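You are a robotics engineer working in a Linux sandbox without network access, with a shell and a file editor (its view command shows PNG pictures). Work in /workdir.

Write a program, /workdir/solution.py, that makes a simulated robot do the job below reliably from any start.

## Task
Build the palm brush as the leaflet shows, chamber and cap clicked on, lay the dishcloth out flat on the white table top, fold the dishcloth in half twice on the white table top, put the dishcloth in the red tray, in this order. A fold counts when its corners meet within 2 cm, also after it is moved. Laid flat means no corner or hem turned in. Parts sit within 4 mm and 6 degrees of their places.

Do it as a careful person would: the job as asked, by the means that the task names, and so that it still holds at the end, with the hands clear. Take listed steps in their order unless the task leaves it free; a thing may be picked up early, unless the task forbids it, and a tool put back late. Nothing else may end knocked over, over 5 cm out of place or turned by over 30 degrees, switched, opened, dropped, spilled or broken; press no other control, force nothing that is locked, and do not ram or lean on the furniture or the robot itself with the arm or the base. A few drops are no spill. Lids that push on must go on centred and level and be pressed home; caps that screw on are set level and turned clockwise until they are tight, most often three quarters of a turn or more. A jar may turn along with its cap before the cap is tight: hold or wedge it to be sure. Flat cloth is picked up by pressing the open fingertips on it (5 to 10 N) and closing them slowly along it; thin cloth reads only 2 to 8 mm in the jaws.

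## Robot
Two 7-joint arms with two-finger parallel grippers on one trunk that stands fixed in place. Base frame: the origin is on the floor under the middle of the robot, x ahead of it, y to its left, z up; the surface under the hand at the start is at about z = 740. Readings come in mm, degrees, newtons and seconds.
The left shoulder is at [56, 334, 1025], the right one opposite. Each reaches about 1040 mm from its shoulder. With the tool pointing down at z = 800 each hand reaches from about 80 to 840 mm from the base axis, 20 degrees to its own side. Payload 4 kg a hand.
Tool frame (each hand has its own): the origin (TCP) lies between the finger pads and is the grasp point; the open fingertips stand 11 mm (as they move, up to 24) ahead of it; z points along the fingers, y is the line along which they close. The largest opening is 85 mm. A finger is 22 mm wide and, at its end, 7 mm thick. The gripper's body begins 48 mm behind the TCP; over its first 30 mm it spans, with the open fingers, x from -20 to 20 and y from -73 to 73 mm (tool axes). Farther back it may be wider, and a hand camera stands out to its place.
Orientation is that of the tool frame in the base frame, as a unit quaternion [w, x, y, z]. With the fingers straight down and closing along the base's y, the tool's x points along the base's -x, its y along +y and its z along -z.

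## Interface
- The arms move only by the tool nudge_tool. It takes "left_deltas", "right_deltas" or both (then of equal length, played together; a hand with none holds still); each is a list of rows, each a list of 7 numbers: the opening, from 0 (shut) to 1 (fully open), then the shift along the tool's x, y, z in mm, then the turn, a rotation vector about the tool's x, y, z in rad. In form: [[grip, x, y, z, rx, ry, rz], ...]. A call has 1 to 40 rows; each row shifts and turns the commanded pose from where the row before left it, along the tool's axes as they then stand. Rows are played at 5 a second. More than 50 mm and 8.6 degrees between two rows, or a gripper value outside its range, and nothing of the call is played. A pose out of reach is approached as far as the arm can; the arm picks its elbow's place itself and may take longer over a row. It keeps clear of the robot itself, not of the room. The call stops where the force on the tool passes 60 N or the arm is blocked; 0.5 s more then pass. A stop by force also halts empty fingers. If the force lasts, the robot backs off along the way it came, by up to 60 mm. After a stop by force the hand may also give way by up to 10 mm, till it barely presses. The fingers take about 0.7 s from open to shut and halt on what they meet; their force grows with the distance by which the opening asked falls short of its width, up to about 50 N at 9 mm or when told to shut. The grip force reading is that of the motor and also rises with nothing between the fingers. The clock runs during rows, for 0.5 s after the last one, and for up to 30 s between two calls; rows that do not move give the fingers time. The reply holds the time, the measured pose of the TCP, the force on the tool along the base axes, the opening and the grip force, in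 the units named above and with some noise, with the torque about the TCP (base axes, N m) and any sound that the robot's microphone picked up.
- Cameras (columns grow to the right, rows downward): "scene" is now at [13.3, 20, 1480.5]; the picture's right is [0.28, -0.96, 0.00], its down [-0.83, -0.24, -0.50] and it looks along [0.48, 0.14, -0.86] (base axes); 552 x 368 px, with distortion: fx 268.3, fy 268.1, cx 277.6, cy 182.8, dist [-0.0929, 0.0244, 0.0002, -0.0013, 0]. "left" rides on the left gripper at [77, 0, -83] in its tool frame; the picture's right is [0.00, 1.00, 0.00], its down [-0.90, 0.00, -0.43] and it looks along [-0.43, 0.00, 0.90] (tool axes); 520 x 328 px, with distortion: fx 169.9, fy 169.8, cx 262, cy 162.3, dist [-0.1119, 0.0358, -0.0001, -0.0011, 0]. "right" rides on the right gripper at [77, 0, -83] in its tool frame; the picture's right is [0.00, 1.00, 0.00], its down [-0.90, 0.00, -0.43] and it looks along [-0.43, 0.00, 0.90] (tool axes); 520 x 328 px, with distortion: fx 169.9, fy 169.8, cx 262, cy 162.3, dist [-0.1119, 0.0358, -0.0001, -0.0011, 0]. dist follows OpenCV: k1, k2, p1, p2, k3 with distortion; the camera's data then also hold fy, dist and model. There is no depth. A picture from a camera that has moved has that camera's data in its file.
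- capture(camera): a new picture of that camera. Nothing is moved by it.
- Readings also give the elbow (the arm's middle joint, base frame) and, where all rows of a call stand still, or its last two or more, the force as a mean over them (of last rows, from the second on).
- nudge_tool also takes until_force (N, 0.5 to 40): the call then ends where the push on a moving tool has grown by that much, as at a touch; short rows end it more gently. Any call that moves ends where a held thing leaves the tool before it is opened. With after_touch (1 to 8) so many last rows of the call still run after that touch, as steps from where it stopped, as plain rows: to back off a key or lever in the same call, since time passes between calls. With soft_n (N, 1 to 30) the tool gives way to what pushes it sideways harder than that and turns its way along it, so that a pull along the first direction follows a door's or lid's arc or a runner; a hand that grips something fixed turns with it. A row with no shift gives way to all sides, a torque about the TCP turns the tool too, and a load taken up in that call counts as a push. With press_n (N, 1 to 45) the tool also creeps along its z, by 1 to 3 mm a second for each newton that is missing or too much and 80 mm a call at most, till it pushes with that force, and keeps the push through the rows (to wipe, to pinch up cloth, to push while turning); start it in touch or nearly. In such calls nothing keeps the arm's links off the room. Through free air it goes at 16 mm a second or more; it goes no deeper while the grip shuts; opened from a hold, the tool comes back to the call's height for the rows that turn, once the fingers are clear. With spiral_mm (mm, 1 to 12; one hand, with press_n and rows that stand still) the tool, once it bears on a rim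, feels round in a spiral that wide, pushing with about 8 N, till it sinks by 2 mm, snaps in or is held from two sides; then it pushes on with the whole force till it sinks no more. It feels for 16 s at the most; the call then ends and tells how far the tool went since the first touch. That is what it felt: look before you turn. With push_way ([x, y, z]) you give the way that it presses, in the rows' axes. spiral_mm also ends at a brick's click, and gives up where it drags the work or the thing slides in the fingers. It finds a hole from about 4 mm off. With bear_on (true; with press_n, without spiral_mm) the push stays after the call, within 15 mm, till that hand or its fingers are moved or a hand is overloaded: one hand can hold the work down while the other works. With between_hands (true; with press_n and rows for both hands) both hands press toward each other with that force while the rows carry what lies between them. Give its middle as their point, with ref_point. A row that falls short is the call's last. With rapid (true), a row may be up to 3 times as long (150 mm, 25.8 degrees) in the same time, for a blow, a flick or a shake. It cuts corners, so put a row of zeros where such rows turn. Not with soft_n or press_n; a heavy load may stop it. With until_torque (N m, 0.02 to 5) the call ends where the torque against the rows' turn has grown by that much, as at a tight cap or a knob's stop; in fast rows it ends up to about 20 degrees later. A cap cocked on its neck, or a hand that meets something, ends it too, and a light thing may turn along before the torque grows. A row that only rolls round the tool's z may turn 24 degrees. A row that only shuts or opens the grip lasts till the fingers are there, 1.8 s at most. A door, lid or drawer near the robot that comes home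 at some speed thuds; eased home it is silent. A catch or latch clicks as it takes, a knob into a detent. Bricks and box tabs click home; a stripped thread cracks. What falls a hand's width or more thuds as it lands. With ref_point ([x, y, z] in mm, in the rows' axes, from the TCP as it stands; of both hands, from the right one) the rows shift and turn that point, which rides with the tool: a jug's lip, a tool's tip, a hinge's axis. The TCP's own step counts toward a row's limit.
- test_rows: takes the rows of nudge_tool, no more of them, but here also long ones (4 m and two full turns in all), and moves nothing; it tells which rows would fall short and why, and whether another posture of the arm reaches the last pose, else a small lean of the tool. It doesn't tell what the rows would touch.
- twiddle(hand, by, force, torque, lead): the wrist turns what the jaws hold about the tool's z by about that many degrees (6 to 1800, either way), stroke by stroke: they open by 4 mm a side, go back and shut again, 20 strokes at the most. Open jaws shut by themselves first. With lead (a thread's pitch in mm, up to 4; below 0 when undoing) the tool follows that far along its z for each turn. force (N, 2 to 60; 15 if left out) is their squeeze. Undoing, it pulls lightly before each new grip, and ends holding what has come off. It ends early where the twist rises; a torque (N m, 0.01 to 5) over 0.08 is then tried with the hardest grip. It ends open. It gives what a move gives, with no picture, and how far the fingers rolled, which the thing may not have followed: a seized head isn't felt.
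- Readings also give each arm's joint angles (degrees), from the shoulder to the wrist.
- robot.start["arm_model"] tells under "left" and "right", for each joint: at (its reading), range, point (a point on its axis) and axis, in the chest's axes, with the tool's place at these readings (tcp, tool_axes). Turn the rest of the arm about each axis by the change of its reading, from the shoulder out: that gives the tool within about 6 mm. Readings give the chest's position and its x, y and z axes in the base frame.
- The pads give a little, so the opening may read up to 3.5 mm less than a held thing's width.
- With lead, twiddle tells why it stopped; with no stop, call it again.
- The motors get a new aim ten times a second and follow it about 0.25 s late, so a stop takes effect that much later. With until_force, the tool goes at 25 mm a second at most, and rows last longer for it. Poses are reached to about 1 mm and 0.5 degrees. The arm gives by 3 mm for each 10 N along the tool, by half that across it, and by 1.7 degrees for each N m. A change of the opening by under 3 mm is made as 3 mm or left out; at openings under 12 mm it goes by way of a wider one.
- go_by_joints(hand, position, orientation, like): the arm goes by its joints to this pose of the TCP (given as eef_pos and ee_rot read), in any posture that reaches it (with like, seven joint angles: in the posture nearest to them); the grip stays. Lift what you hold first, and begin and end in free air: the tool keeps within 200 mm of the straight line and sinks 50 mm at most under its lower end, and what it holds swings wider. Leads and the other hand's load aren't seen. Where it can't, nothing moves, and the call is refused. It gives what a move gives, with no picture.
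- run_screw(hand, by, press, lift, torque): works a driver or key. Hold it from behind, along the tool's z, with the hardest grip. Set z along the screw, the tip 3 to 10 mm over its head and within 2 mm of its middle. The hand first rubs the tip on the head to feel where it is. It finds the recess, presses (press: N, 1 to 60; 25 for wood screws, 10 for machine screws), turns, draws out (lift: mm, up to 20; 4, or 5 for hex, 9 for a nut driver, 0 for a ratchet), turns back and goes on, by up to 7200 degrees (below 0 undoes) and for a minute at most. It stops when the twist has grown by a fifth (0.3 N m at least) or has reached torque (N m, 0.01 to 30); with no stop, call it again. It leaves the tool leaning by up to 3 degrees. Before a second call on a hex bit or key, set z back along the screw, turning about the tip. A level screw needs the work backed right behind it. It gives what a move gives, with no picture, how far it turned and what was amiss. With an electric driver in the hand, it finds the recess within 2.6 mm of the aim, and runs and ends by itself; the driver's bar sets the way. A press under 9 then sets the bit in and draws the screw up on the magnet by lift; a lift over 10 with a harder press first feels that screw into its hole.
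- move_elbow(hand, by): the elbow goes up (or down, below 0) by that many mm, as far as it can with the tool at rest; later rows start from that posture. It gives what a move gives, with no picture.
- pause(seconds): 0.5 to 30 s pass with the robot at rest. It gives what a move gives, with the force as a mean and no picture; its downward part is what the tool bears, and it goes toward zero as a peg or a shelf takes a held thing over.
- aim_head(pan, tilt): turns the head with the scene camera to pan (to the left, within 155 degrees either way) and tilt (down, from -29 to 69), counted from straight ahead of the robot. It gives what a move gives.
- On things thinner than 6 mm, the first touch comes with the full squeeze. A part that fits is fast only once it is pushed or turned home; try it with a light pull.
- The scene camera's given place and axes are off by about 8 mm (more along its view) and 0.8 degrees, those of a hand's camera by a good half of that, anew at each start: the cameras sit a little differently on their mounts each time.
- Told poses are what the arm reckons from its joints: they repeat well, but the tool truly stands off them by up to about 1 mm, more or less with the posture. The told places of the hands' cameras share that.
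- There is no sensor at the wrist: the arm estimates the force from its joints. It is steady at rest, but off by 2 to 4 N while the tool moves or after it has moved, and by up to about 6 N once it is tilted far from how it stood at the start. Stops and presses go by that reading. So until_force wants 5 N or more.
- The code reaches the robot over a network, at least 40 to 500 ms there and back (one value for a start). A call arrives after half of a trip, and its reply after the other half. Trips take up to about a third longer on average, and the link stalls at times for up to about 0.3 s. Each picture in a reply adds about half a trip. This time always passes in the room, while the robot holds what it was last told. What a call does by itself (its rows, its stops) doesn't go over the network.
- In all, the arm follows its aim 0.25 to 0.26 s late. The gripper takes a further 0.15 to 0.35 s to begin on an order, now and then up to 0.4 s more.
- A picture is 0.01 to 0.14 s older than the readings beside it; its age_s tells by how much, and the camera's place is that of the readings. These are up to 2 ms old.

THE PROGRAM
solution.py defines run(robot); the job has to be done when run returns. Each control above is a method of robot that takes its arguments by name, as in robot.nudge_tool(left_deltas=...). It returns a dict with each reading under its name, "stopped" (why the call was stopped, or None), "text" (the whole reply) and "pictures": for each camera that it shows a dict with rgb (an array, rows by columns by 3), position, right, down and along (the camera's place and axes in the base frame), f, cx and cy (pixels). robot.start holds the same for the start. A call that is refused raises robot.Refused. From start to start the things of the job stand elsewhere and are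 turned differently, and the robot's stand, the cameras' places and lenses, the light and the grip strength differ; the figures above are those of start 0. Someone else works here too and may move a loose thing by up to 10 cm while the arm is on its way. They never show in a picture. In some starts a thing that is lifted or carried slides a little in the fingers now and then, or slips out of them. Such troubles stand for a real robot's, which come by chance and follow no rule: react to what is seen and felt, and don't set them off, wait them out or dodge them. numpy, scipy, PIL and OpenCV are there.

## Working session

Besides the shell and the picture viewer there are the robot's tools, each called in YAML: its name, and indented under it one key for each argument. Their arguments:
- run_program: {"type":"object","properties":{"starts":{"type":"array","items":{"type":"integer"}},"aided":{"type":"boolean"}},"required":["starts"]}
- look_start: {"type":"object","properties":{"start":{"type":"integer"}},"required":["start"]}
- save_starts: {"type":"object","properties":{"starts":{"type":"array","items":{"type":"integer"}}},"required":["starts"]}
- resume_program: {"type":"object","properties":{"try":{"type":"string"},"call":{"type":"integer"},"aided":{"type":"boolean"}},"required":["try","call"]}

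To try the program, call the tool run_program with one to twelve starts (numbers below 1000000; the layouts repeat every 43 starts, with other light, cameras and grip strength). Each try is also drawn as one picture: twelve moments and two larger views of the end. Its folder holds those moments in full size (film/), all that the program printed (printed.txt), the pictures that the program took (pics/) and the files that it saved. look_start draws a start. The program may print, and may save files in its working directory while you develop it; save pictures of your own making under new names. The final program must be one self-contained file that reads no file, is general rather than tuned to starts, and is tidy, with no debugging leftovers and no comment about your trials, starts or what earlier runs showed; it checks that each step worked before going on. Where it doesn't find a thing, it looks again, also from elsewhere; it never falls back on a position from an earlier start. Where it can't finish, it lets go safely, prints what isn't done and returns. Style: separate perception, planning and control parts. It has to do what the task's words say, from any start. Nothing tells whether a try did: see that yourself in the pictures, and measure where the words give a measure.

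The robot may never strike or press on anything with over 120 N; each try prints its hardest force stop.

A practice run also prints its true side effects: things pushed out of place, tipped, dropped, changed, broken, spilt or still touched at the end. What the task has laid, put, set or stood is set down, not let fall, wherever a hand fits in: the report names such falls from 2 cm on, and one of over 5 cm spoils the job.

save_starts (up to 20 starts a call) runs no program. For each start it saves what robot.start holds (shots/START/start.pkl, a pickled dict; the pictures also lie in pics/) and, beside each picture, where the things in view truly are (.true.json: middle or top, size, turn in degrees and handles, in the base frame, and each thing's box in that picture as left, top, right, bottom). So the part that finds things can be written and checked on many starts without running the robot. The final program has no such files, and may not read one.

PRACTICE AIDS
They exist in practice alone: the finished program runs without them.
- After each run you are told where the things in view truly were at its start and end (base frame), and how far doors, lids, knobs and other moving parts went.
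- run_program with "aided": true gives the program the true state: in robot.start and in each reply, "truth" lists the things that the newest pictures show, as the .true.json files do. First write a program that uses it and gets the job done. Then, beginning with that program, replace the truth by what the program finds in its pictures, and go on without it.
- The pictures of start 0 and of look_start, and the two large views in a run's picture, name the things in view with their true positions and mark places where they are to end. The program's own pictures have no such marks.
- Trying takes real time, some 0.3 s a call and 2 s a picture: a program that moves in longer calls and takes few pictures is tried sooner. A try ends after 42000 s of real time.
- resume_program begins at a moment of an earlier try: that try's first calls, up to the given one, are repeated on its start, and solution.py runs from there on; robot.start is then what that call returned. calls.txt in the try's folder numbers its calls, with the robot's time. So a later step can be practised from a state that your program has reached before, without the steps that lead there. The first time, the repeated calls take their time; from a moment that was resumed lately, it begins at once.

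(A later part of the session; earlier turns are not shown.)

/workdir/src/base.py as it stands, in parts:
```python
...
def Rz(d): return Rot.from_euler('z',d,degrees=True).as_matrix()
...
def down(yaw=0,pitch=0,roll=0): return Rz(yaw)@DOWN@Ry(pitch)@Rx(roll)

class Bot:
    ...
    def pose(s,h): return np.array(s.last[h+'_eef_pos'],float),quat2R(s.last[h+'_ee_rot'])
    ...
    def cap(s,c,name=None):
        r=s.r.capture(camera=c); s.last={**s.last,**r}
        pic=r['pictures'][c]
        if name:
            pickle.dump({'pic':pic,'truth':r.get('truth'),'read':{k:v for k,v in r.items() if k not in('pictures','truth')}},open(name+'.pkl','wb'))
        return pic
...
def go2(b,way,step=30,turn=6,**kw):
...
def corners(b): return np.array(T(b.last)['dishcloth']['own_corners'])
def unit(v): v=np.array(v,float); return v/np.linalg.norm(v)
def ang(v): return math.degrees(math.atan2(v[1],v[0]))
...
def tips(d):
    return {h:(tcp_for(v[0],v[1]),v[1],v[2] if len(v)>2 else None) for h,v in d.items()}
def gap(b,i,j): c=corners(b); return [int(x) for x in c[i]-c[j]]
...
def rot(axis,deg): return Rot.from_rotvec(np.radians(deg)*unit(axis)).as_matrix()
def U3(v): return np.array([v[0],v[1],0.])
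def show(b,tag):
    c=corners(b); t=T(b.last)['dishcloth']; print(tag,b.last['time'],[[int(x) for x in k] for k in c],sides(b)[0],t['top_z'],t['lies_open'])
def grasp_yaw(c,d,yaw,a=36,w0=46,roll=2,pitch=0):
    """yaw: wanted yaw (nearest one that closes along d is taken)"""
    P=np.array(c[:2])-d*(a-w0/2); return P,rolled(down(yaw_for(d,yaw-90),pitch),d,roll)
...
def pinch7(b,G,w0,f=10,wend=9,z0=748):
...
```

```bash
cd /workdir; cat src/exp22.py; echo ------; cat src/exp24.py; echo ------; cat src/exp25.py; echo -----; cat src/exp19.py; echo ----; cat src/exp14.py; cat tools/montage.py; cat tools/truth.py; ls runs | tail -20
```

```text
TH={'left':35,'right':35}; PITCH={'left':12,'right':6}
def run(robot):
    b=Bot(robot); b.cap('scene'); H=('left','right')
    c=corners(b)[:,:2]; A=(c[0]+c[3])/2; B=(c[1]+c[2])/2; u=unit(A-B); n=np.array([u[1],-u[0]])
    C={'left':B,'right':B+n*146}; TG={'left':A,'right':A+n*146}
    D={'left':unit(-u-n),'right':unit(-u+n)}; D2={'left':unit(u-n),'right':unit(u+n)}
    G={h:grasp_yaw(C[h],D[h],{'left':-45,'right':-135}[h],38,48,2.5) for h in H}
    G={h:pitched(*G[h],u,PITCH[h]) for h in H}
    go2(b,{h:(b.pose(h)[0]+[0,0,50],None,None) for h in H})
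    go2(b,tips({'right':([*G['right'][0],820],G['right'][1],48/85)}),turn=8)
    go2(b,tips({'left':([*G['left'][0],820],G['left'][1],48/85)}),turn=8); b.cap('scene')
    print(b.last['text'][:600])
    print(pinch7(b,G,48)); show(b,'pinched'); b.cap('left'); b.cap('right')
    P0={h:tipof(b,h)[:2] for h in H}
    P1={h:TG[h]-u*26+(n if h=='left' else -n)*12 for h in H}
    way=[]
    for t,z in ((0.04,20),(0.2,65),(0.4,95),(0.6,95),(0.8,65),(0.95,28),(1,15)):
        way.append(tips({h:([*(P0[h]+(P1[h]-P0[h])*t),741+z],turn_over(G[h][1],D[h],D2[h],t,TH[h])) for h in H}))
    go2(b,way[:4],step=15); show(b,'mid'); b.cap('scene')
    go2(b,way[4:],step=15); show(b,'end'); b.cap('scene')
    go2(b,{h:(None,None,24/85) for h in H}); show(b,'open')
    go2(b,{h:(b.pose(h)[0]+U3(D2[h])*40+[0,0,10],None,None) for h in H},step=8); show(b,'out')
    go2(b,{h:(b.pose(h)[0]+[0,0,80],None,None) for h in H}); 
    go2(b,{'left':([400,250,1000],down(0),None)},turn=8,step=45); go2(b,{'right':([*(A+n*70-u*70),880],down(-90),.5)},turn=8)
    show(b,'up'); print(spread(b))
    b.cap('right')
------
def run(robot):
    b=Bot(robot); b.cap('scene')
    K={'right':2,'left':3}; TO={'right':1,'left':0}; sg={'left':1,'right':-1}
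    c=corners(b)[:,:2]
    D={h:diag(c,K[h]) for h in K}
    G={h:grasp_yaw(c[K[h]],D[h],{'right':-135,'left':-45}[h],34,44) for h in K}
    go2(b,tips({h:([*G[h][0],790],G[h][1],44/85) for h in K}),turn=8)
    print(pinch7(b,G,44,8,7)); show(b,'pinched')
    R={'right':down(-135),'left':down(-45)}; yc=-290; s=268; X=540
    def W(x,z): return tips({h:([x,yc+sg[h]*s/2,z],R[h]) for h in K})
    go2(b,[W(600,800),W(480,940),W(X-10,1045)],step=30); show(b,'hang')
    go2(b,[W(X+30,1040)],step=15); show(b,'hang'); b.cap('scene')
    go2(b,[W(X,1018),W(X-40,1000)],step=12); show(b,'touch')
    go2(b,[W(X-185,868)],step=15); show(b,'half'); b.cap('scene'); b.cap('left'); b.cap('right')
    c=corners(b)[:,:2]; u=unit(c[0]-c[1]); u=np.array([u[1],-u[0]]); v=unit(c[0]-c[1]); m=(c[0]+c[1])/2
    def V(t,z): return tips({h:([*(m+u*t+v*sg[h]*s/2),z],R[h]) for h in K})
    go2(b,[V(-130,855),V(-60,795)],step=15); show(b,'over'); b.cap('left'); b.cap('right')
    go2(b,[V(-25,762),V(-10,747)],step=12); show(b,'end')
    go2(b,{h:(None,None,32/85) for h in K}); show(b,'open')
    go2(b,V(-10,785)); show(b,'up'); print(gap(b,2,1),gap(b,3,0))
    go2(b,tips({h:([*(m+u*-14+v*sg[h]*132),785],R[h],0) for h in K}))
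    go2(b,tips({h:([*(m+u*-14+v*sg[h]*132),746],R[h],0) for h in K}),step=8)
    b.last=robot.nudge_tool(**{h+'_deltas':[[0]*7]*4 for h in K},press_n=15)
    go2(b,V(-10,810)); show(b,'pressed'); print(gap(b,2,1),gap(b,3,0))
    b.cap('scene'); b.cap('left'); b.cap('right')
------
def run(robot):
    b=Bot(robot); b.cap('scene'); H=('left','right'); sg={'left':1,'right':-1}
    c=corners(b)[:,:2]; A=(c[0]+c[3])/2; B=(c[1]+c[2])/2; u=unit(A-B); v=np.array([-u[1],u[0]])
    C={'right':A,'left':A+v*143}
    D={h:unit(u+v*sg[h]) for h in H}
    G={h:grasp_yaw(C[h],D[h],{'left':45,'right':-225}[h],36,46,2.5) for h in H}
    G={h:pitched(*G[h],-u,8) for h in H}
    go2(b,{h:(b.pose(h)[0]+[0,0,50],None,None) for h in H})
    go2(b,tips({'left':([*G['left'][0],820],G['left'][1],46/85)}),turn=8)
    go2(b,tips({'right':([*G['right'][0],820],G['right'][1],46/85)}),turn=8); b.cap('scene')
    print(pinch7(b,G,46)); show(b,'pinched'); b.cap('left'); b.cap('right')
    P={h:tipof(b,h)[:2] for h in H}; s=np.linalg.norm(P['left']-P['right']); print('s',s); s=max(s,112); m0=(P['left']+P['right'])/2; a0=ang(u)
    def W(m,z,a):
        vv=Rz(a)[:2,1]; out={}
        for h in H:
            p=[*(m+vv*sg[h]*s/2),z]; out[h]=(p,leanto(h,p,Rz(a-a0)@G[h][1]))
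        return tips(out)
    X=np.array([500.,-240]); e=np.array([1.,0])
    go2(b,[W(m0-u*15,800,a0),W(m0-u*80,930,a0),W(X-e*30,1030,a0-20),W(X+e*20,1030,0)],step=25); show(b,'hang'); b.cap('scene')
    go2(b,[W(X,1010,0),W(X-e*40,992,0)],step=12); show(b,'touch')
    go2(b,[W(X-e*175,876,0)],step=15); show(b,'half'); b.cap('scene'); b.cap('left'); b.cap('right')
    c=corners(b)[:,:2]; B=(c[1]+c[2])/2
    def V(t,z): return W(B+[t,12+s/2],z,0)
    go2(b,[V(-120,872),V(-65,835)],step=15); show(b,'over'); b.cap('left'); b.cap('right')
    go2(b,[V(-28,785),V(-16,751)],step=12); show(b,'end')
    go2(b,{h:(None,None,32/85) for h in H}); show(b,'open')
    go2(b,V(-16,790)); show(b,'up'); print(spread(b))
    go2(b,{h:(None,None,0) for h in H})
    go2(b,V(-16,749),step=8)
    b.last=robot.nudge_tool(**{h+'_deltas':[[0]*7]*4 for h in H},press_n=15)
    go2(b,V(-16,810)); show(b,'pressed'); print(spread(b))
    b.cap('scene'); b.cap('left'); b.cap('right')
-----
TH=47
def run(robot):
    b=Bot(robot); b.cap('scene')
    K={'right':2,'left':3}; TO={'right':1,'left':0}
    c=corners(b)[:,:2]
    D={h:diag(c,K[h]) for h in K}; D2={h:diag(c,TO[h]) for h in K}
    G={h:grasp_yaw(c[K[h]],D[h],{'right':-135,'left':135}[h]) for h in K}
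    go2(b,{'left':(b.pose('left')[0]+[0,0,60],down(45),None)},turn=8)
    go2(b,tips({h:([*G[h][0],790],G[h][1],40/85) for h in K}),turn=8)
    s=pinch5(b,G,46)
    for h in K: print(h,s[h],rel(b,h,K[h],D[h]))
    show(b,'pinched')
    c=corners(b)[:,:2]
    P0={h:tipof(b,h)[:2] for h in K}
    u=unit(c[0]+c[1]-c[2]-c[3]); v=unit(c[0]-c[1]); sg={'left':1,'right':-1}
    P1={h:c[TO[h]]-D2[h]*20 for h in K}
    way=[]
    for t,z in ((0.04,20),(0.2,65),(0.4,95),(0.6,95),(0.8,65),(0.95,28),(1,12)):
        way.append(tips({h:([*(P0[h]+(P1[h]-P0[h])*t),741+z],turn_over(G[h][1],D[h],D2[h],t,TH)) for h in K}))
    go2(b,way[:4],step=15); show(b,'mid')
    go2(b,way[4:],step=15); show(b,'end'); b.cap('scene'); b.cap('right')
    print([tipof(b,h).round() for h in K])
    go2(b,{h:(None,None,22/85) for h in K}); show(b,'open'); b.cap('right')
    go2(b,{h:(b.pose(h)[0]+U3(D2[h])*45+[0,0,14 if h=='left' else 0],None,None) for h in K},step=8); show(b,'out')
    go2(b,{h:(b.pose(h)[0]-U3(D2[h])*45+[0,0,60],turn_over(G[h][1],D[h],D2[h],1,0),None) for h in K}); show(b,'up'); print(gap(b,2,1),gap(b,3,0))
    b.cap('scene'); b.cap('left'); b.cap('right')
----
def run(robot):
    b=Bot(robot)
    t=T(robot.start)['dishcloth']
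    c=np.array(t['own_corners'])[:,:2]; m=np.array(t['centre'][:2])
    robot.aim_head(pan=-25,tilt=60)
    D={'right':unit(c[2]-m),'left':unit(c[3]-m)}; K={'right':2,'left':3}
    G={h:grasp_for(h,c[K[h]],D[h]) for h in K}
    go2(b,tips({h:([*G[h][0],850],G[h][1],40/85) for h in K}))
    s=pinch5(b,G)
    go2(b,tips({h:([*G[h][0],850],G[h][1]) for h in K}))
    for h in K: print(h,s[h],rel(b,h,K[h],D[h]))
    x0=310; yc=-250
    R={'right':lean_for('right',[x0+290,yc-130],[1,-1]),'left':lean_for('left',[x0+290,yc+130],[1,1])}
    def W(x,z,s): return tips({'right':([x,yc-s/2,z],R['right']),'left':([x,yc+s/2,z],R['left'])})
    s=240
    go2(b,W(500,1050,s)); go2(b,W(x0-20,1050,s))
    f0=b.last['right_wrist_force'][1]-b.last['left_wrist_force'][1]
    while s<280:
        s+=8; go2(b,W(x0-20,1050,s)); f=b.last['right_wrist_force'][1]-b.last['left_wrist_force'][1]; print(s,round(f-f0,1),sides(b))
        if f-f0>6: break
    s-=8
    b.cap('scene')
    go2(b,[W(x0-10,1030,s),W(x0+130,885,s)],step=20); cl(b)
    go2(b,[W(x0+255,760,s),W(x0+280,746,s)],step=15); cl(b)
    go2(b,{h:(None,None,35/85) for h in K}); cl(b)
    go2(b,W(x0+280,800,s)); cl(b); print(sides(b)); b.cap('scene'); b.cap('left'); b.cap('right')
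import sys, cv2, numpy as np
def montage(files, cols, scale=1.0, labels=None, crop=None):
    ims=[]
    for i,f in enumerate(files):
        im=cv2.imread(f) if isinstance(f,str) else f
        if crop: im=im[crop[1]:crop[3],crop[0]:crop[2]]
        im=cv2.resize(im,None,fx=scale,fy=scale,interpolation=cv2.INTER_CUBIC if scale>1 else cv2.INTER_AREA)
        if labels: cv2.putText(im,str(labels[i]),(3,15),0,0.5,(0,255,255),1)
        ims.append(im)
    h=max(i.shape[0] for i in ims); w=max(i.shape[1] for i in ims)
    rows=(len(ims)+cols-1)//cols
    out=np.zeros((rows*h,cols*w,3),np.uint8)
    for i,im in enumerate(ims):
        out[(i//cols)*h:(i//cols)*h+im.shape[0],(i%cols)*w:(i%cols)*w+im.shape[1]]=im
    return out
if __name__=='__main__':
    out=sys.argv[1]; cols=int(sys.argv[2]); scale=float(sys.argv[3]); files=sys.argv[4:]
    cv2.imwrite(out,montage(files,cols,scale,[f.split('/')[-1][:-4] for f in files]))
import json,pickle
def truth(i):
    T={}
    for c in ['scene','left','right']:
        for t in json.load(open(f'/workdir/shots/{i}/pics/000_{c}.true.json'))['things']: T[t['name']]=t
    return T
def start(i): return pickle.load(open(f'/workdir/shots/{i}/start.pkl','rb'))
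017_start10
017_start11
017_start12
017_start2
017_start21
017_start3
018_start40
019_start40
020_start40
021_start40
022_start40
023_start40
024_start40
025_start40
026_start40
027_start40
028_start40
029_start40
030_start40
031_start40
```

View /workdir/start0/pics/000_scene.png

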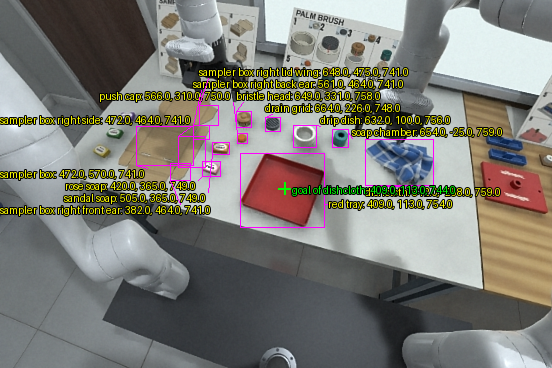

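```bash
cd /workdir; ls runs/028_start40/pics runs/031_start40/pics runs/030_start40/pics runs/028_start40/film | grep -v json | tr '\n' ' '; cat runs/031_start40/printed.txt | cut -c1-200 | head -30
```

```text
runs/028_start40/film: 00_92s.png 01_95s.png 02_100s.png 03_100s.png 04_104s.png 05_110s.png 06_118s.png 07_125s.png 08_129s.png 09_129s.png 10_138s.png 11_143s.png  runs/028_start40/pics: 066_scene.png 071_scene.png 080_left.png 081_right.png 083_scene.png 085_scene.png 092_right.png  runs/030_start40/pics: 045_scene.png 055_scene.png 059_scene.png 060_left.png 061_right.png 063_left.png 064_right.png 074_scene.png 075_left.png 076_right.png  runs/031_start40/pics: 075_scene.png 080_scene.png 089_left.png 090_right.png 092_scene.png 096_scene.png 097_left.png 098_right.png 100_left.png 101_right.png 111_scene.png 112_left.png 113_right.png {'left': 'tip742.2 w8.3 > w2.0 f21.2 (w6.0 f0.3) > w1.5 f43.8', 'right': 'tip743.0 w9.5 > w3.2 f18.5 (w6.5 f0.4) > w2.4 f44.0'}
pinched 122.2 [[495, -156, 747], [509, -422, 741], [509, -420, 747], [496, -156, 762]] [266, 6, 264, 15] 770.0 0.48
s 97.15908697613898
  ! 125.5 ['left hand out of reach, approached as far as the arm can: row 9 (row 9: the arm would meet the other arm; short by 6.0 mm and 0.0 degrees)']
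hang 125.5 [[496, -236, 929], [522, -397, 741], [522, -396, 747], [497, -236, 944]] [248, 6, 255, 15] 952.0 0.28
touch 133.0 [[459, -298, 997], [497, -367, 742], [436, -379, 755], [460, -298, 1011]] [266, 63, 269, 14] 1019.0 0.12
half 136.3 [[320, -301, 881], [487, -356, 741], [434, -386, 741], [321, -300, 895]] [224, 60, 209, 14] 903.0 0.3
over 140.1 [[388, -361, 838], [498, -335, 741], [465, -385, 741], [390, -361, 852]] [148, 59, 136, 14] 860.0 0.27
end 143.6 [[440, -363, 756], [500, -338, 741], [466, -386, 741], [441, -362, 770]] [66, 58, 45, 14] 778.0 0.26
open 144.9 [[464, -378, 743], [501, -335, 741], [466, -384, 741], [485, -339, 743]] [56, 60, 48, 44] 767.0 0.26
up 146.0 [[464, -378, 743], [501, -335, 741], [466, -384, 741], [485, -339, 743]] [56, 60, 48, 44] 767.0 0.27
(np.float64(60.0), np.float64(60.0))
pressed 152.5 [[466, -379, 743], [501, -336, 741], [466, -384, 741], [485, -340, 743]] [55, 59, 47, 43] 767.0 0.27
(np.float64(59.0), np.float64(59.0))
```

```bash
cd /workdir; python tools/montage.py v/a.png 2 1.5 runs/028_start40/pics/092_right.png runs/030_start40/pics/075_left.png runs/031_start40/pics/112_left.png runs/028_start40/pics/080_left.png
```

```text
(no output)
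```

View /workdir/v/a.png

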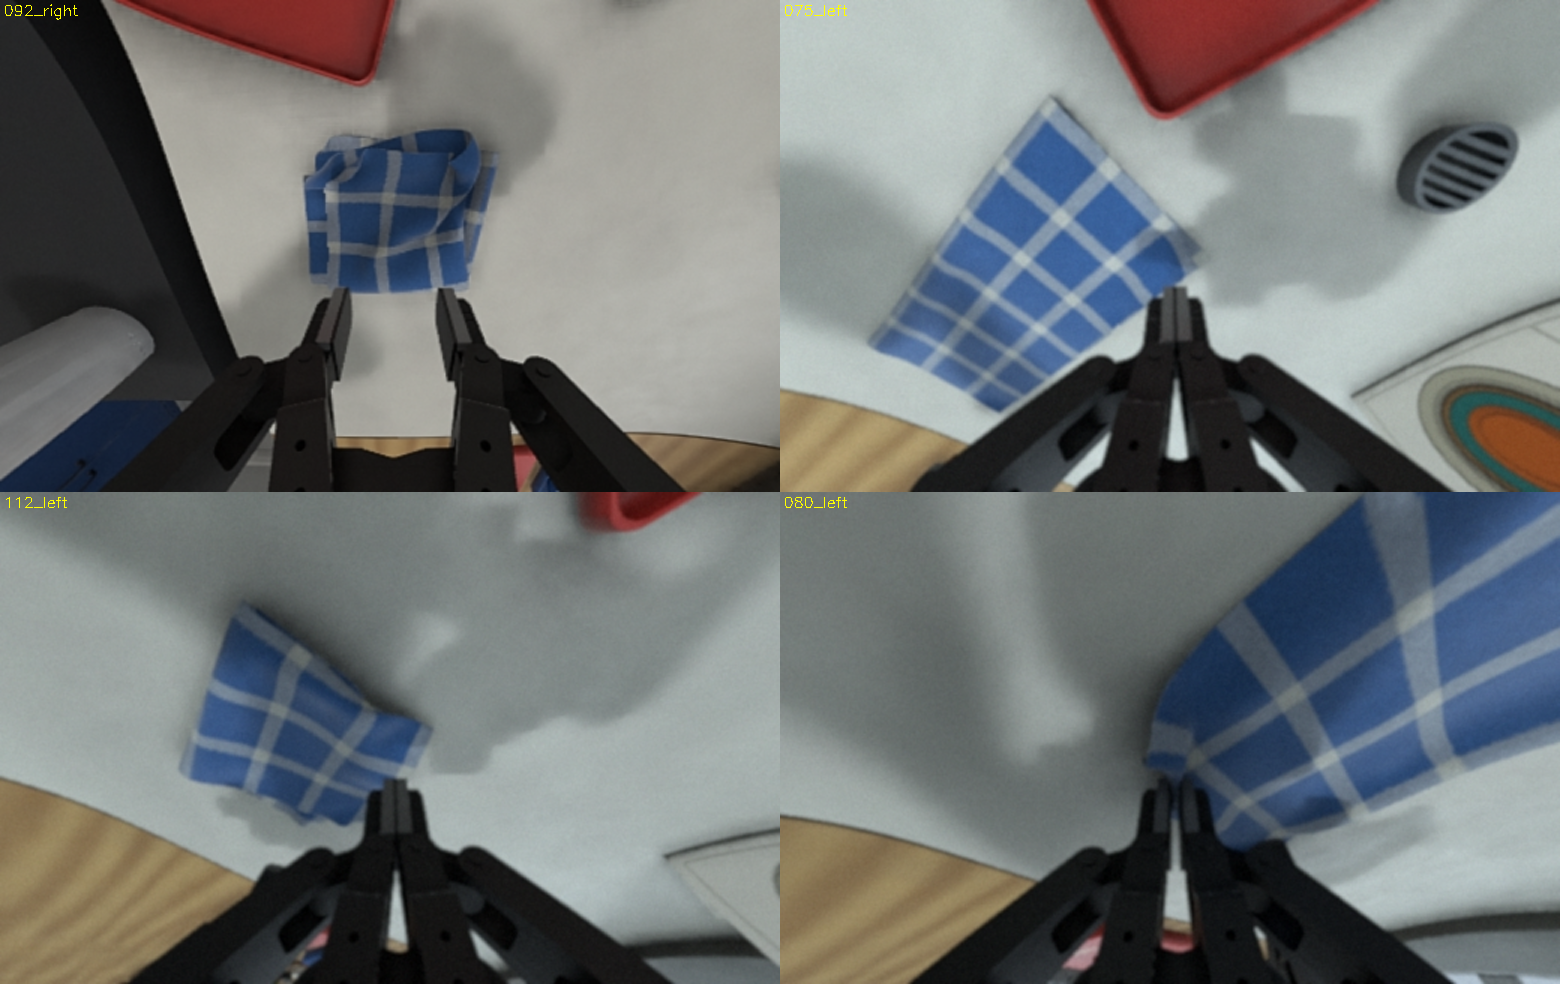

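```bash
cd /workdir; cat > src/exp26.py <<'EOF'
def run(robot):
    b=Bot(robot); b.cap('scene'); H=('left','right'); sg={'left':1,'right':-1}
    c=corners(b)[:,:2]; show(b,'start')
    v=unit(c[0]+c[3]-c[1]-c[2]); u=np.array([v[1],-v[0]])
    M={'left':(c[0]+c[3])/2,'right':(c[1]+c[2])/2}
    G={h:(M[h]-v*sg[h]*12,down(ang(u)-90)) for h in H}
    go2(b,{h:(b.pose(h)[0]+[0,0,40],None,None) for h in H})
    go2(b,tips({h:([*G[h][0],790],G[h][1],44/85) for h in H}),turn=8)
    print(pinch7(b,G,44,8,7)); show(b,'pinched'); b.cap('left'); b.cap('right')
    m=(G['left'][0]+G['right'][0])/2; s=np.linalg.norm(G['left'][0]-G['right'][0])
    def W(t,z,lean=0): return tips({h:([*(m+u*t+v*sg[h]*s/2),z],rot(U3(v),lean)@G[h][1]) for h in H})
    go2(b,W(0,890),step=20); show(b,'up'); b.cap('scene')
    go2(b,W(60,890),step=20); show(b,'shift')
    go2(b,[W(20,870),W(-110,770,-15),W(-135,748,-25)],step=15); show(b,'laid'); b.cap('scene')
    go2(b,{h:(None,None,26/85) for h in H}); show(b,'open')
    go2(b,[W(-160,760,-25),W(-160,800,-10)],step=10); show(b,'out'); print(gap(b,0,3),gap(b,1,2))
    go2(b,W(-60,880)); b.cap('scene'); b.cap('left'); b.cap('right')
EOF
cat src/base.py src/exp26.py > solution.py
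```

```text
(no output)
```

resume_program:
  try: "020_start40"
  call: 31
  aided: true

```text
start 40: the program ran to its end; ended at 85 s after 20 calls; force stops 0; side effects: none; picture: runs/032_start40/film.png
truly, at the start (base frame, mm): drip dish middle [612.0, 316.0, 756.0], turned -161.0 degrees; drain grid middle [578.0, 12.0, 748.0], turned -63.0 degrees; bristle head middle [674.0, 144.0, 758.0], turned -109.0 degrees; soap chamber middle [594.0, 148.0, 759.0], turned -110.0 degrees; push cap middle [485.0, 209.0, 750.0], turned -12.0 degrees; dishcloth middle [545.0, -224.0, 758.0], its own corners [[465.0, -197.0, 742.0], [527.0, -297.0, 741.0], [671.0, -293.0, 744.0], [565.0, -74.0, 741.0]], 40% lying open; white table top top [610.0, 150.0, 740.0], turned 90.0 degrees; set tray top [363.0, 21.0, 744.0], turned -106.0 degrees; sandal soap middle [455.0, 315.0, 749.0], turned -81.0 degrees; rose soap middle [370.0, 315.0, 749.0], turned -95.0 degrees; sampler box right back ear middle [511.0, 414.0, 741.0], turned to 0.0 degrees (shut 90.0, open 0.0); sampler box right side middle [422.0, 414.0, 741.0], turned to -0.0 degrees (shut 90.0, open 0.0); sampler box right lid wing middle [598.0, 425.0, 741.0], turned to 0.0 degrees (shut 90.0, open 0.0); sampler box right front ear middle [332.0, 414.0, 741.0], turned to -0.0 degrees (shut 90.0, open 0.0); red tray middle [363.0, 21.0, 754.0], turned -106.0 degrees; sampler box back wall middle [512.0, 520.0, 741.0], turned to -0.0 degrees (shut 90.0, open 0.0)
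truly, at the end (base frame, mm): drip dish middle [612.0, 316.0, 756.0], turned -161.0 degrees; drain grid middle [578.0, 12.0, 748.0], turned -63.0 degrees; bristle head middle [674.0, 144.0, 758.0], turned -109.0 degrees; soap chamber middle [594.0, 148.0, 759.0], turned -110.0 degrees; push cap middle [485.0, 209.0, 750.0], turned -12.0 degrees; dishcloth middle [485.0, -250.0, 741.0], its own corners [[331.0, -107.0, 741.0], [345.0, -400.0, 741.0], [639.0, -394.0, 743.0], [628.0, -97.0, 741.0]], 100% lying open; white table top top [610.0, 150.0, 740.0], turned 90.0 degrees; set tray top [363.0, 21.0, 744.0], turned -106.0 degrees; red tray middle [363.0, 21.0, 754.0], turned -106.0 degrees; sweeper cover middle [580.0, -680.0, 757.0], turned -90.0 degrees; dust pan middle [705.0, -680.0, 756.0], turned -90.0 degrees
truly, parts that move: sampler box right back ear turns from 90 (shut) to 0 (open) degrees: 0 at the start, 0 to 0 on the way, 0 at the end; sampler box right side turns from 90 (shut) to 0 (open) degrees: -0 at the start, -0 to -0 on the way, -0 at the end; sampler box right lid wing turns from 90 (shut) to 0 (open) degrees: 0 at the start, 0 to 0 on the way, 0 at the end; sampler box right front ear turns from 90 (shut) to 0 (open) degrees: -0 at the start, -0 to -0 on the way, -0 at the end; sampler box back wall turns from 90 (shut) to 0 (open) degrees: -0 at the start, -0 to -0 on the way, -0 at the end
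start 61.9 [[331, -107, 741], [345, -400, 741], [639, -394, 743], [628, -97, 741]] [293, 294, 297, 297] 746.0 1.0
  ! 65.5 ['left hand out of reach, approached as far as the arm can: row 5 (row 5: joint 7 at its end (1 is at the shoulder); short by 21.0 mm and 8.0 degrees)']
  ! 66.4 ['left hand out of reach, approached as far as the arm can: row 1 (row 1: joint 7 at its end (1 is at the shoulder); short by 18.0 mm and 4.0 degrees)']
{'left': 'tip782.2 w6.8 > w0.0 f36.7', 'right': 'tip761.0 w7.7 > w0.0 f36.1'}
pinched 72.5 [[331, -107, 741], [345, -400, 741], [639, -394, 743], [628, -97, 741]] [293, 294, 297, 297] 746.0 1.0
  ! 74.1 ['left hand out of reach, approached as far as the arm can: row 1 (row 1: joint 7 at its end (1 is at the shoulder); short by 9.0 mm and 1.0 degrees)']
up 74.1 [[331, -107, 741], [345, -400, 741], [639, -394, 743], [628, -97, 741]] [293, 294, 297, 297] 746.0 1.0
  ! 75.5 ['left hand out of reach, approached as far as the arm can: row 1 (row 1: joint 7 at its end (1 is at the shoulder); short by 16.0 mm and 2.0 degrees)']
shift 75.5 [[331, -107, 741], [345, -400, 741], [639, -394, 743], [628, -97, 741]] [293, 294, 297, 297] 746.0 1.0
  ! 76.5 ['left hand out of reach, approached as far as the arm can: row 1 (row 1: joint 7 at its end (1 is at the shoulder); short by 7.0 mm and 2.0 degrees)']
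laid 76.5 [[331, -107, 741], [345, -400, 741], [639, -394, 743], [628, -97, 741]] [293, 294, 297, 297] 746.0 1.0
open 78.4 [[331, -107, 741], [345, -400, 741], [639, -394, 743], [628, -97, 741]] [293, 294, 297, 297] 746.0 1.0
  ! 82.3 ['right hand out of reach, approached as far as the arm can: row 16 (row 16: joint 4 at its end (1 is at the shoulder); short by 9.0 mm and 1.0 degrees)']
out 82.3 [[331, -107, 741], [345, -400, 741], [639, -394, 743], [628, -97, 741]] [293, 294, 297, 297] 746.0 1.0
[-297, -10, 0] [-294, -6, -2]
```

```bash
cd /workdir; sed -i 's/down(ang(u)-90))/down(ang(u)+90*sg[h]))/' src/exp26.py; sed -i "s/go2(b,{h:(b.pose(h)\[0\]+\[0,0,40\],None,None) for h in H})/go2(b,{h:(b.pose(h)[0]+[0,0,40],down(45*sg[h]),None) for h in H},turn=8)/" src/exp26.py; cat src/base.py src/exp26.py > solution.py
```

```text
(no output)
```

resume_program:
  try: "020_start40"
  call: 31
  aided: true

```text
start 40: the program ran to its end; ended at 99 s after 20 calls; force stops 0; side effects: none; picture: runs/033_start40/film.png
truly, at the start (base frame, mm): drip dish middle [612.0, 316.0, 756.0], turned -161.0 degrees; drain grid middle [578.0, 12.0, 748.0], turned -63.0 degrees; bristle head middle [674.0, 144.0, 758.0], turned -109.0 degrees; soap chamber middle [594.0, 148.0, 759.0], turned -110.0 degrees; push cap middle [485.0, 209.0, 750.0], turned -12.0 degrees; dishcloth middle [545.0, -224.0, 758.0], its own corners [[465.0, -197.0, 742.0], [527.0, -297.0, 741.0], [671.0, -293.0, 744.0], [565.0, -74.0, 741.0]], 40% lying open; white table top top [610.0, 150.0, 740.0], turned 90.0 degrees; set tray top [363.0, 21.0, 744.0], turned -106.0 degrees; sandal soap middle [455.0, 315.0, 749.0], turned -81.0 degrees; rose soap middle [370.0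, 315.0, 749.0], turned -95.0 degrees; sampler box right back ear middle [511.0, 414.0, 741.0], turned to 0.0 degrees (shut 90.0, open 0.0); sampler box right side middle [422.0, 414.0, 741.0], turned to -0.0 degrees (shut 90.0, open 0.0); sampler box right lid wing middle [598.0, 425.0, 741.0], turned to 0.0 degrees (shut 90.0, open 0.0); sampler box right front ear middle [332.0, 414.0, 741.0], turned to -0.0 degrees (shut 90.0, open 0.0); red tray middle [363.0, 21.0, 754.0], turned -106.0 degrees; sampler box back wall middle [512.0, 520.0, 741.0], turned to -0.0 degrees (shut 90.0, open 0.0)
truly, at the end (base frame, mm): drip dish middle [612.0, 316.0, 756.0], turned -161.0 degrees; drain grid middle [578.0, 12.0, 748.0], turned -63.0 degrees; bristle head middle [674.0, 144.0, 758.0], turned -109.0 degrees; soap chamber middle [594.0, 148.0, 759.0], turned -110.0 degrees; push cap middle [485.0, 209.0, 750.0], turned -12.0 degrees; dishcloth middle [427.0, -251.0, 742.0], its own corners [[488.0, -101.0, 741.0], [497.0, -395.0, 741.0], [507.0, -397.0, 744.0], [492.0, -102.0, 742.0]], 51% lying open; white table top top [610.0, 150.0, 740.0], turned 90.0 degrees; set tray top [363.0, 21.0, 744.0], turned -106.0 degrees; red tray middle [363.0, 21.0, 754.0], turned -106.0 degrees; sweeper cover middle [580.0, -680.0, 757.0], turned -90.0 degrees; dust pan middle [705.0, -680.0, 756.0], turned -90.0 degrees
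truly, parts that move: sampler box right back ear turns from 90 (shut) to 0 (open) degrees: 0 at the start, 0 to 0 on the way, 0 at the end; sampler box right side turns from 90 (shut) to 0 (open) degrees: -0 at the start, -0 to -0 on the way, -0 at the end; sampler box right lid wing turns from 90 (shut) to 0 (open) degrees: 0 at the start, 0 to 0 on the way, 0 at the end; sampler box right front ear turns from 90 (shut) to 0 (open) degrees: -0 at the start, -0 to -0 on the way, -0 at the end; sampler box back wall turns from 90 (shut) to 0 (open) degrees: -0 at the start, -0 to -0 on the way, -0 at the end
start 61.9 [[331, -107, 741], [345, -400, 741], [639, -394, 743], [628, -97, 741]] [293, 294, 297, 297] 746.0 1.0
{'left': 'tip741.3 w4.4 > w2.4 f44.6', 'right': 'tip742.1 w6.0 > w2.4 f45.2'}
pinched 84.4 [[349, -105, 741], [362, -402, 741], [624, -395, 743], [610, -97, 741]] [297, 262, 298, 261] 764.0 0.9
up 87.5 [[478, -100, 755], [482, -395, 755], [503, -397, 755], [481, -102, 755]] [295, 21, 295, 3] 903.0 0.08
shift 89.4 [[548, -97, 755], [553, -392, 755], [566, -395, 755], [550, -99, 755]] [295, 13, 296, 2] 903.0 0.08
  ! 93.3 ['right hand out of reach, approached as far as the arm can: row 16 (row 16: joint 4 at its end (1 is at the shoulder); short by 8.0 mm and 2.0 degrees)']
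laid 93.3 [[488, -101, 741], [497, -395, 741], [507, -397, 744], [492, -102, 742]] [294, 10, 295, 4] 780.0 0.48
open 95.0 [[488, -101, 741], [497, -395, 741], [507, -397, 744], [492, -102, 742]] [294, 10, 295, 4] 754.0 0.51
  ! 96.0 ['right hand out of reach, approached as far as the arm can: row 1 (row 1: joint 4 at its end (1 is at the shoulder); short by 8.0 mm and 1.0 degrees)']
out 96.0 [[488, -101, 741], [497, -395, 741], [507, -397, 744], [492, -102, 742]] [294, 10, 295, 4] 754.0 0.51
[-4, 1, -1] [-10, 2, -3]
```

```bash
cd /workdir; ls runs/033_start40/pics/*.png; python tools/montage.py v/a.png 3 1 runs/033_start40/pics/*.png; cat runs/033_start40/calls.txt | cut -c1-100 | tail -22
```

```text
runs/033_start40/pics/045_scene.png
runs/033_start40/pics/054_left.png
runs/033_start40/pics/055_right.png
runs/033_start40/pics/058_scene.png
runs/033_start40/pics/062_scene.png
runs/033_start40/pics/066_scene.png
runs/033_start40/pics/067_left.png
runs/033_start40/pics/068_right.png
30 60.7 s nudge_tool
31 61.9 s nudge_tool
32 62.1 s capture
33 65.4 s nudge_tool
34 67.3 s nudge_tool
35 68.6 s nudge_tool
36 81.9 s nudge_tool
37 82.8 s nudge_tool
38 84.4 s nudge_tool
39 84.6 s capture
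40 84.9 s capture
41 87.5 s nudge_tool
42 87.7 s capture
43 89.4 s nudge_tool
44 93.3 s nudge_tool
45 93.6 s capture
46 95.0 s nudge_tool
47 96.0 s nudge_tool
48 98.0 s nudge_tool
49 98.2 s capture
50 98.5 s capture
51 98.9 s capture
```

View /workdir/v/a.png

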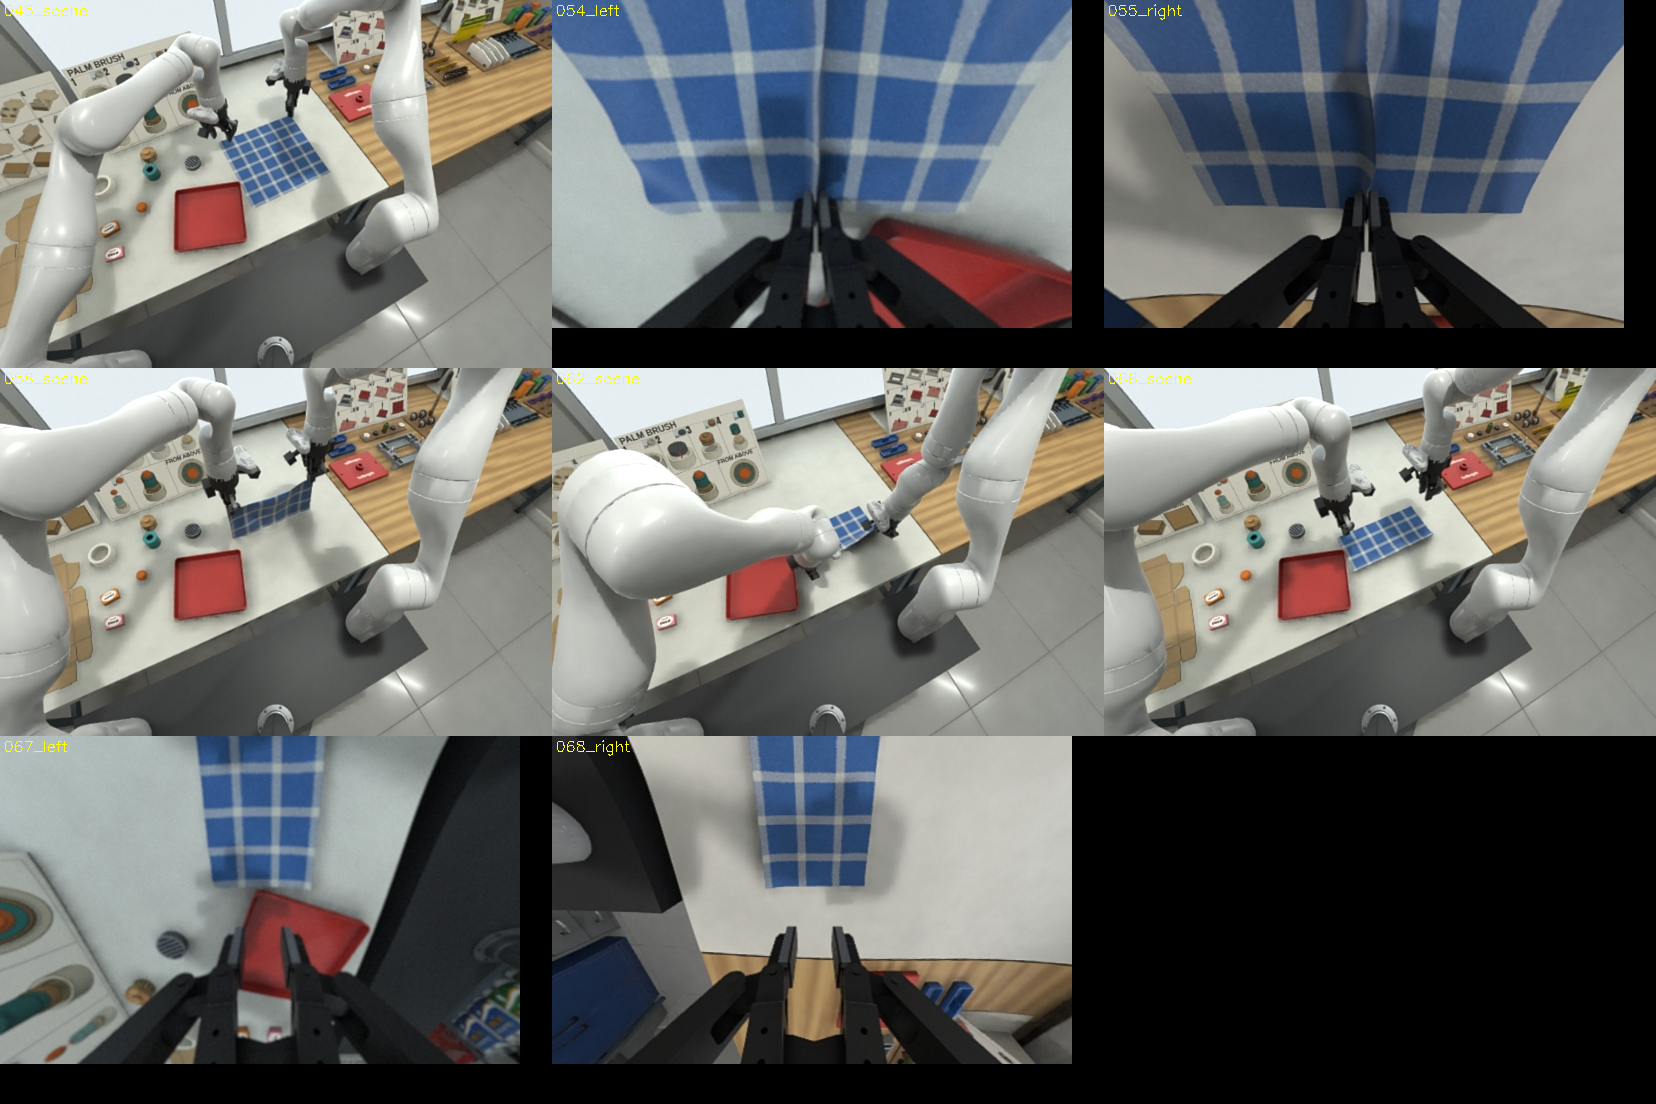

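```bash
cd /workdir
cat > src/exp27.py <<'EOF'
def run(robot):
    b=Bot(robot); b.cap('scene'); h='right'
    c=corners(b)[:,:2]; A=c[0]; B=c[1]; v=unit(A-B); u=np.array([v[1],-v[0]]); M=(A+B)/2
    go2(b,{'left':([450,200,1000],down(20),None)},turn=8,step=45)
    for k,(off,dd,a,w0,f,roll) in enumerate([(0,0,36,50,12,2),(-75,0,46,60,20,1.5),(75,45,36,50,12,2)]):
        d=Rz(dd)[:2,:2]@u; E=M+v*off
        G={h:grasp_yaw(E,d,-90,a,w0,roll)}
        go2(b,tips({h:([*G[h][0],790],G[h][1],w0/85)}),turn=8)
        print(k,pinch7(b,G,w0,f,9)); p=b.pose(h)[0]
        go2(b,{h:(p+[0,0,45],None,None)},step=15); show(b,'lifted'); b.cap('right')
        go2(b,{h:(p+[0,0,3],None,None)},step=15)
        go2(b,{h:(None,None,w0/85)}); go2(b,{h:(p+[0,0,50],None,None)}); show(b,'released'); b.cap('right')
EOF
cat src/base.py src/exp27.py > solution.py
```

```text
(no output)
```

resume_program:
  try: "033_start40"
  call: 48
  aided: true

```text
start 40: the program ran to its end; ended at 157 s after 37 calls; force stops 0; side effects: none; picture: runs/034_start40/film.png
truly, at the start (base frame, mm): drip dish middle [612.0, 316.0, 756.0], turned -161.0 degrees; drain grid middle [578.0, 12.0, 748.0], turned -63.0 degrees; bristle head middle [674.0, 144.0, 758.0], turned -109.0 degrees; soap chamber middle [594.0, 148.0, 759.0], turned -110.0 degrees; push cap middle [485.0, 209.0, 750.0], turned -12.0 degrees; dishcloth middle [545.0, -224.0, 758.0], its own corners [[465.0, -197.0, 742.0], [527.0, -297.0, 741.0], [671.0, -293.0, 744.0], [565.0, -74.0, 741.0]], 40% lying open; white table top top [610.0, 150.0, 740.0], turned 90.0 degrees; set tray top [363.0, 21.0, 744.0], turned -106.0 degrees; sandal soap middle [455.0, 315.0, 749.0], turned -81.0 degrees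; rose soap middle [370.0, 315.0, 749.0], turned -95.0 degrees; sampler box right back ear middle [511.0, 414.0, 741.0], turned to 0.0 degrees (shut 90.0, open 0.0); sampler box right side middle [422.0, 414.0, 741.0], turned to -0.0 degrees (shut 90.0, open 0.0); sampler box right lid wing middle [598.0, 425.0, 741.0], turned to 0.0 degrees (shut 90.0, open 0.0); sampler box right front ear middle [332.0, 414.0, 741.0], turned to -0.0 degrees (shut 90.0, open 0.0); red tray middle [363.0, 21.0, 754.0], turned -106.0 degrees; sampler box back wall middle [512.0, 520.0, 741.0], turned to -0.0 degrees (shut 90.0, open 0.0)
truly, at the end (base frame, mm): drip dish middle [612.0, 316.0, 756.0], turned -161.0 degrees; drain grid middle [578.0, 12.0, 748.0], turned -63.0 degrees; bristle head middle [674.0, 144.0, 758.0], turned -109.0 degrees; soap chamber middle [594.0, 148.0, 759.0], turned -110.0 degrees; push cap middle [485.0, 209.0, 750.0], turned -12.0 degrees; dishcloth middle [466.0, -257.0, 746.0], its own corners [[519.0, -111.0, 742.0], [491.0, -395.0, 741.0], [543.0, -395.0, 741.0], [509.0, -143.0, 742.0]], 45% lying open; white table top top [610.0, 150.0, 740.0], turned 90.0 degrees; set tray top [363.0, 21.0, 744.0], turned -106.0 degrees; red tray middle [363.0, 21.0, 754.0], turned -106.0 degrees; sandal soap middle [455.0, 315.0, 749.0], turned -81.0 degrees; rose soap middle [370.0, 315.0, 749.0], turned -95.0 degrees; sampler box right side middle [422.0, 414.0, 741.0], turned to -0.0 degrees (shut 90.0, open 0.0); sampler box right back ear middle [511.0, 414.0, 741.0], turned to 0.0 degrees (shut 90.0, open 0.0); sampler box right front ear middle [332.0, 414.0, 741.0], turned to -0.0 degrees (shut 90.0, open 0.0); sampler box right lid wing middle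 [598.0, 425.0, 741.0], turned to 0.0 degrees (shut 90.0, open 0.0); sampler box middle [422.0, 520.0, 741.0], turned -90.0 degrees
truly, parts that move: sampler box right back ear turns from 90 (shut) to 0 (open) degrees: 0 at the start, 0 to 0 on the way, 0 at the end; sampler box right side turns from 90 (shut) to 0 (open) degrees: -0 at the start, -0 to -0 on the way, -0 at the end; sampler box right lid wing turns from 90 (shut) to 0 (open) degrees: 0 at the start, 0 to 0 on the way, 0 at the end; sampler box right front ear turns from 90 (shut) to 0 (open) degrees: -0 at the start, -0 to -0 on the way, -0 at the end; sampler box back wall turns from 90 (shut) to 0 (open) degrees: -0 at the start, -0 to -0 on the way, -0 at the end
0 {'right': 'tip741.6 w11.2 > w2.7 f44.9'}
lifted 112.6 [[523, -122, 741], [533, -368, 741], [543, -354, 741], [528, -135, 741]] [246, 17, 219, 13] 809.0 0.41
released 117.0 [[514, -108, 742], [527, -391, 741], [539, -384, 747], [521, -113, 741]] [283, 15, 271, 8] 761.0 0.49
1 {'right': 'tip742.6 w8.3 > w2.7 f41.9'}
lifted 128.2 [[515, -116, 742], [504, -383, 751], [514, -369, 751], [525, -124, 741]] [267, 17, 245, 12] 802.0 0.37
released 132.7 [[515, -113, 742], [503, -392, 741], [539, -385, 758], [525, -121, 741]] [279, 40, 264, 12] 774.0 0.46
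2 {'right': 'tip742.6 w9.2 > w2.4 f17.8 (w6.5 f0.1) > w2.0 f39.5'}
lifted 152.1 [[517, -118, 742], [491, -395, 741], [546, -393, 741], [492, -159, 742]] [278, 55, 240, 48] 803.0 0.44
released 156.8 [[519, -111, 742], [491, -395, 741], [543, -395, 741], [509, -143, 742]] [285, 52, 254, 33] 766.0 0.45
```

```bash
cd /workdir; python tools/montage.py v/a.png 2 1.2 runs/034_start40/pics/*right.png
```

```text
(no output)
```

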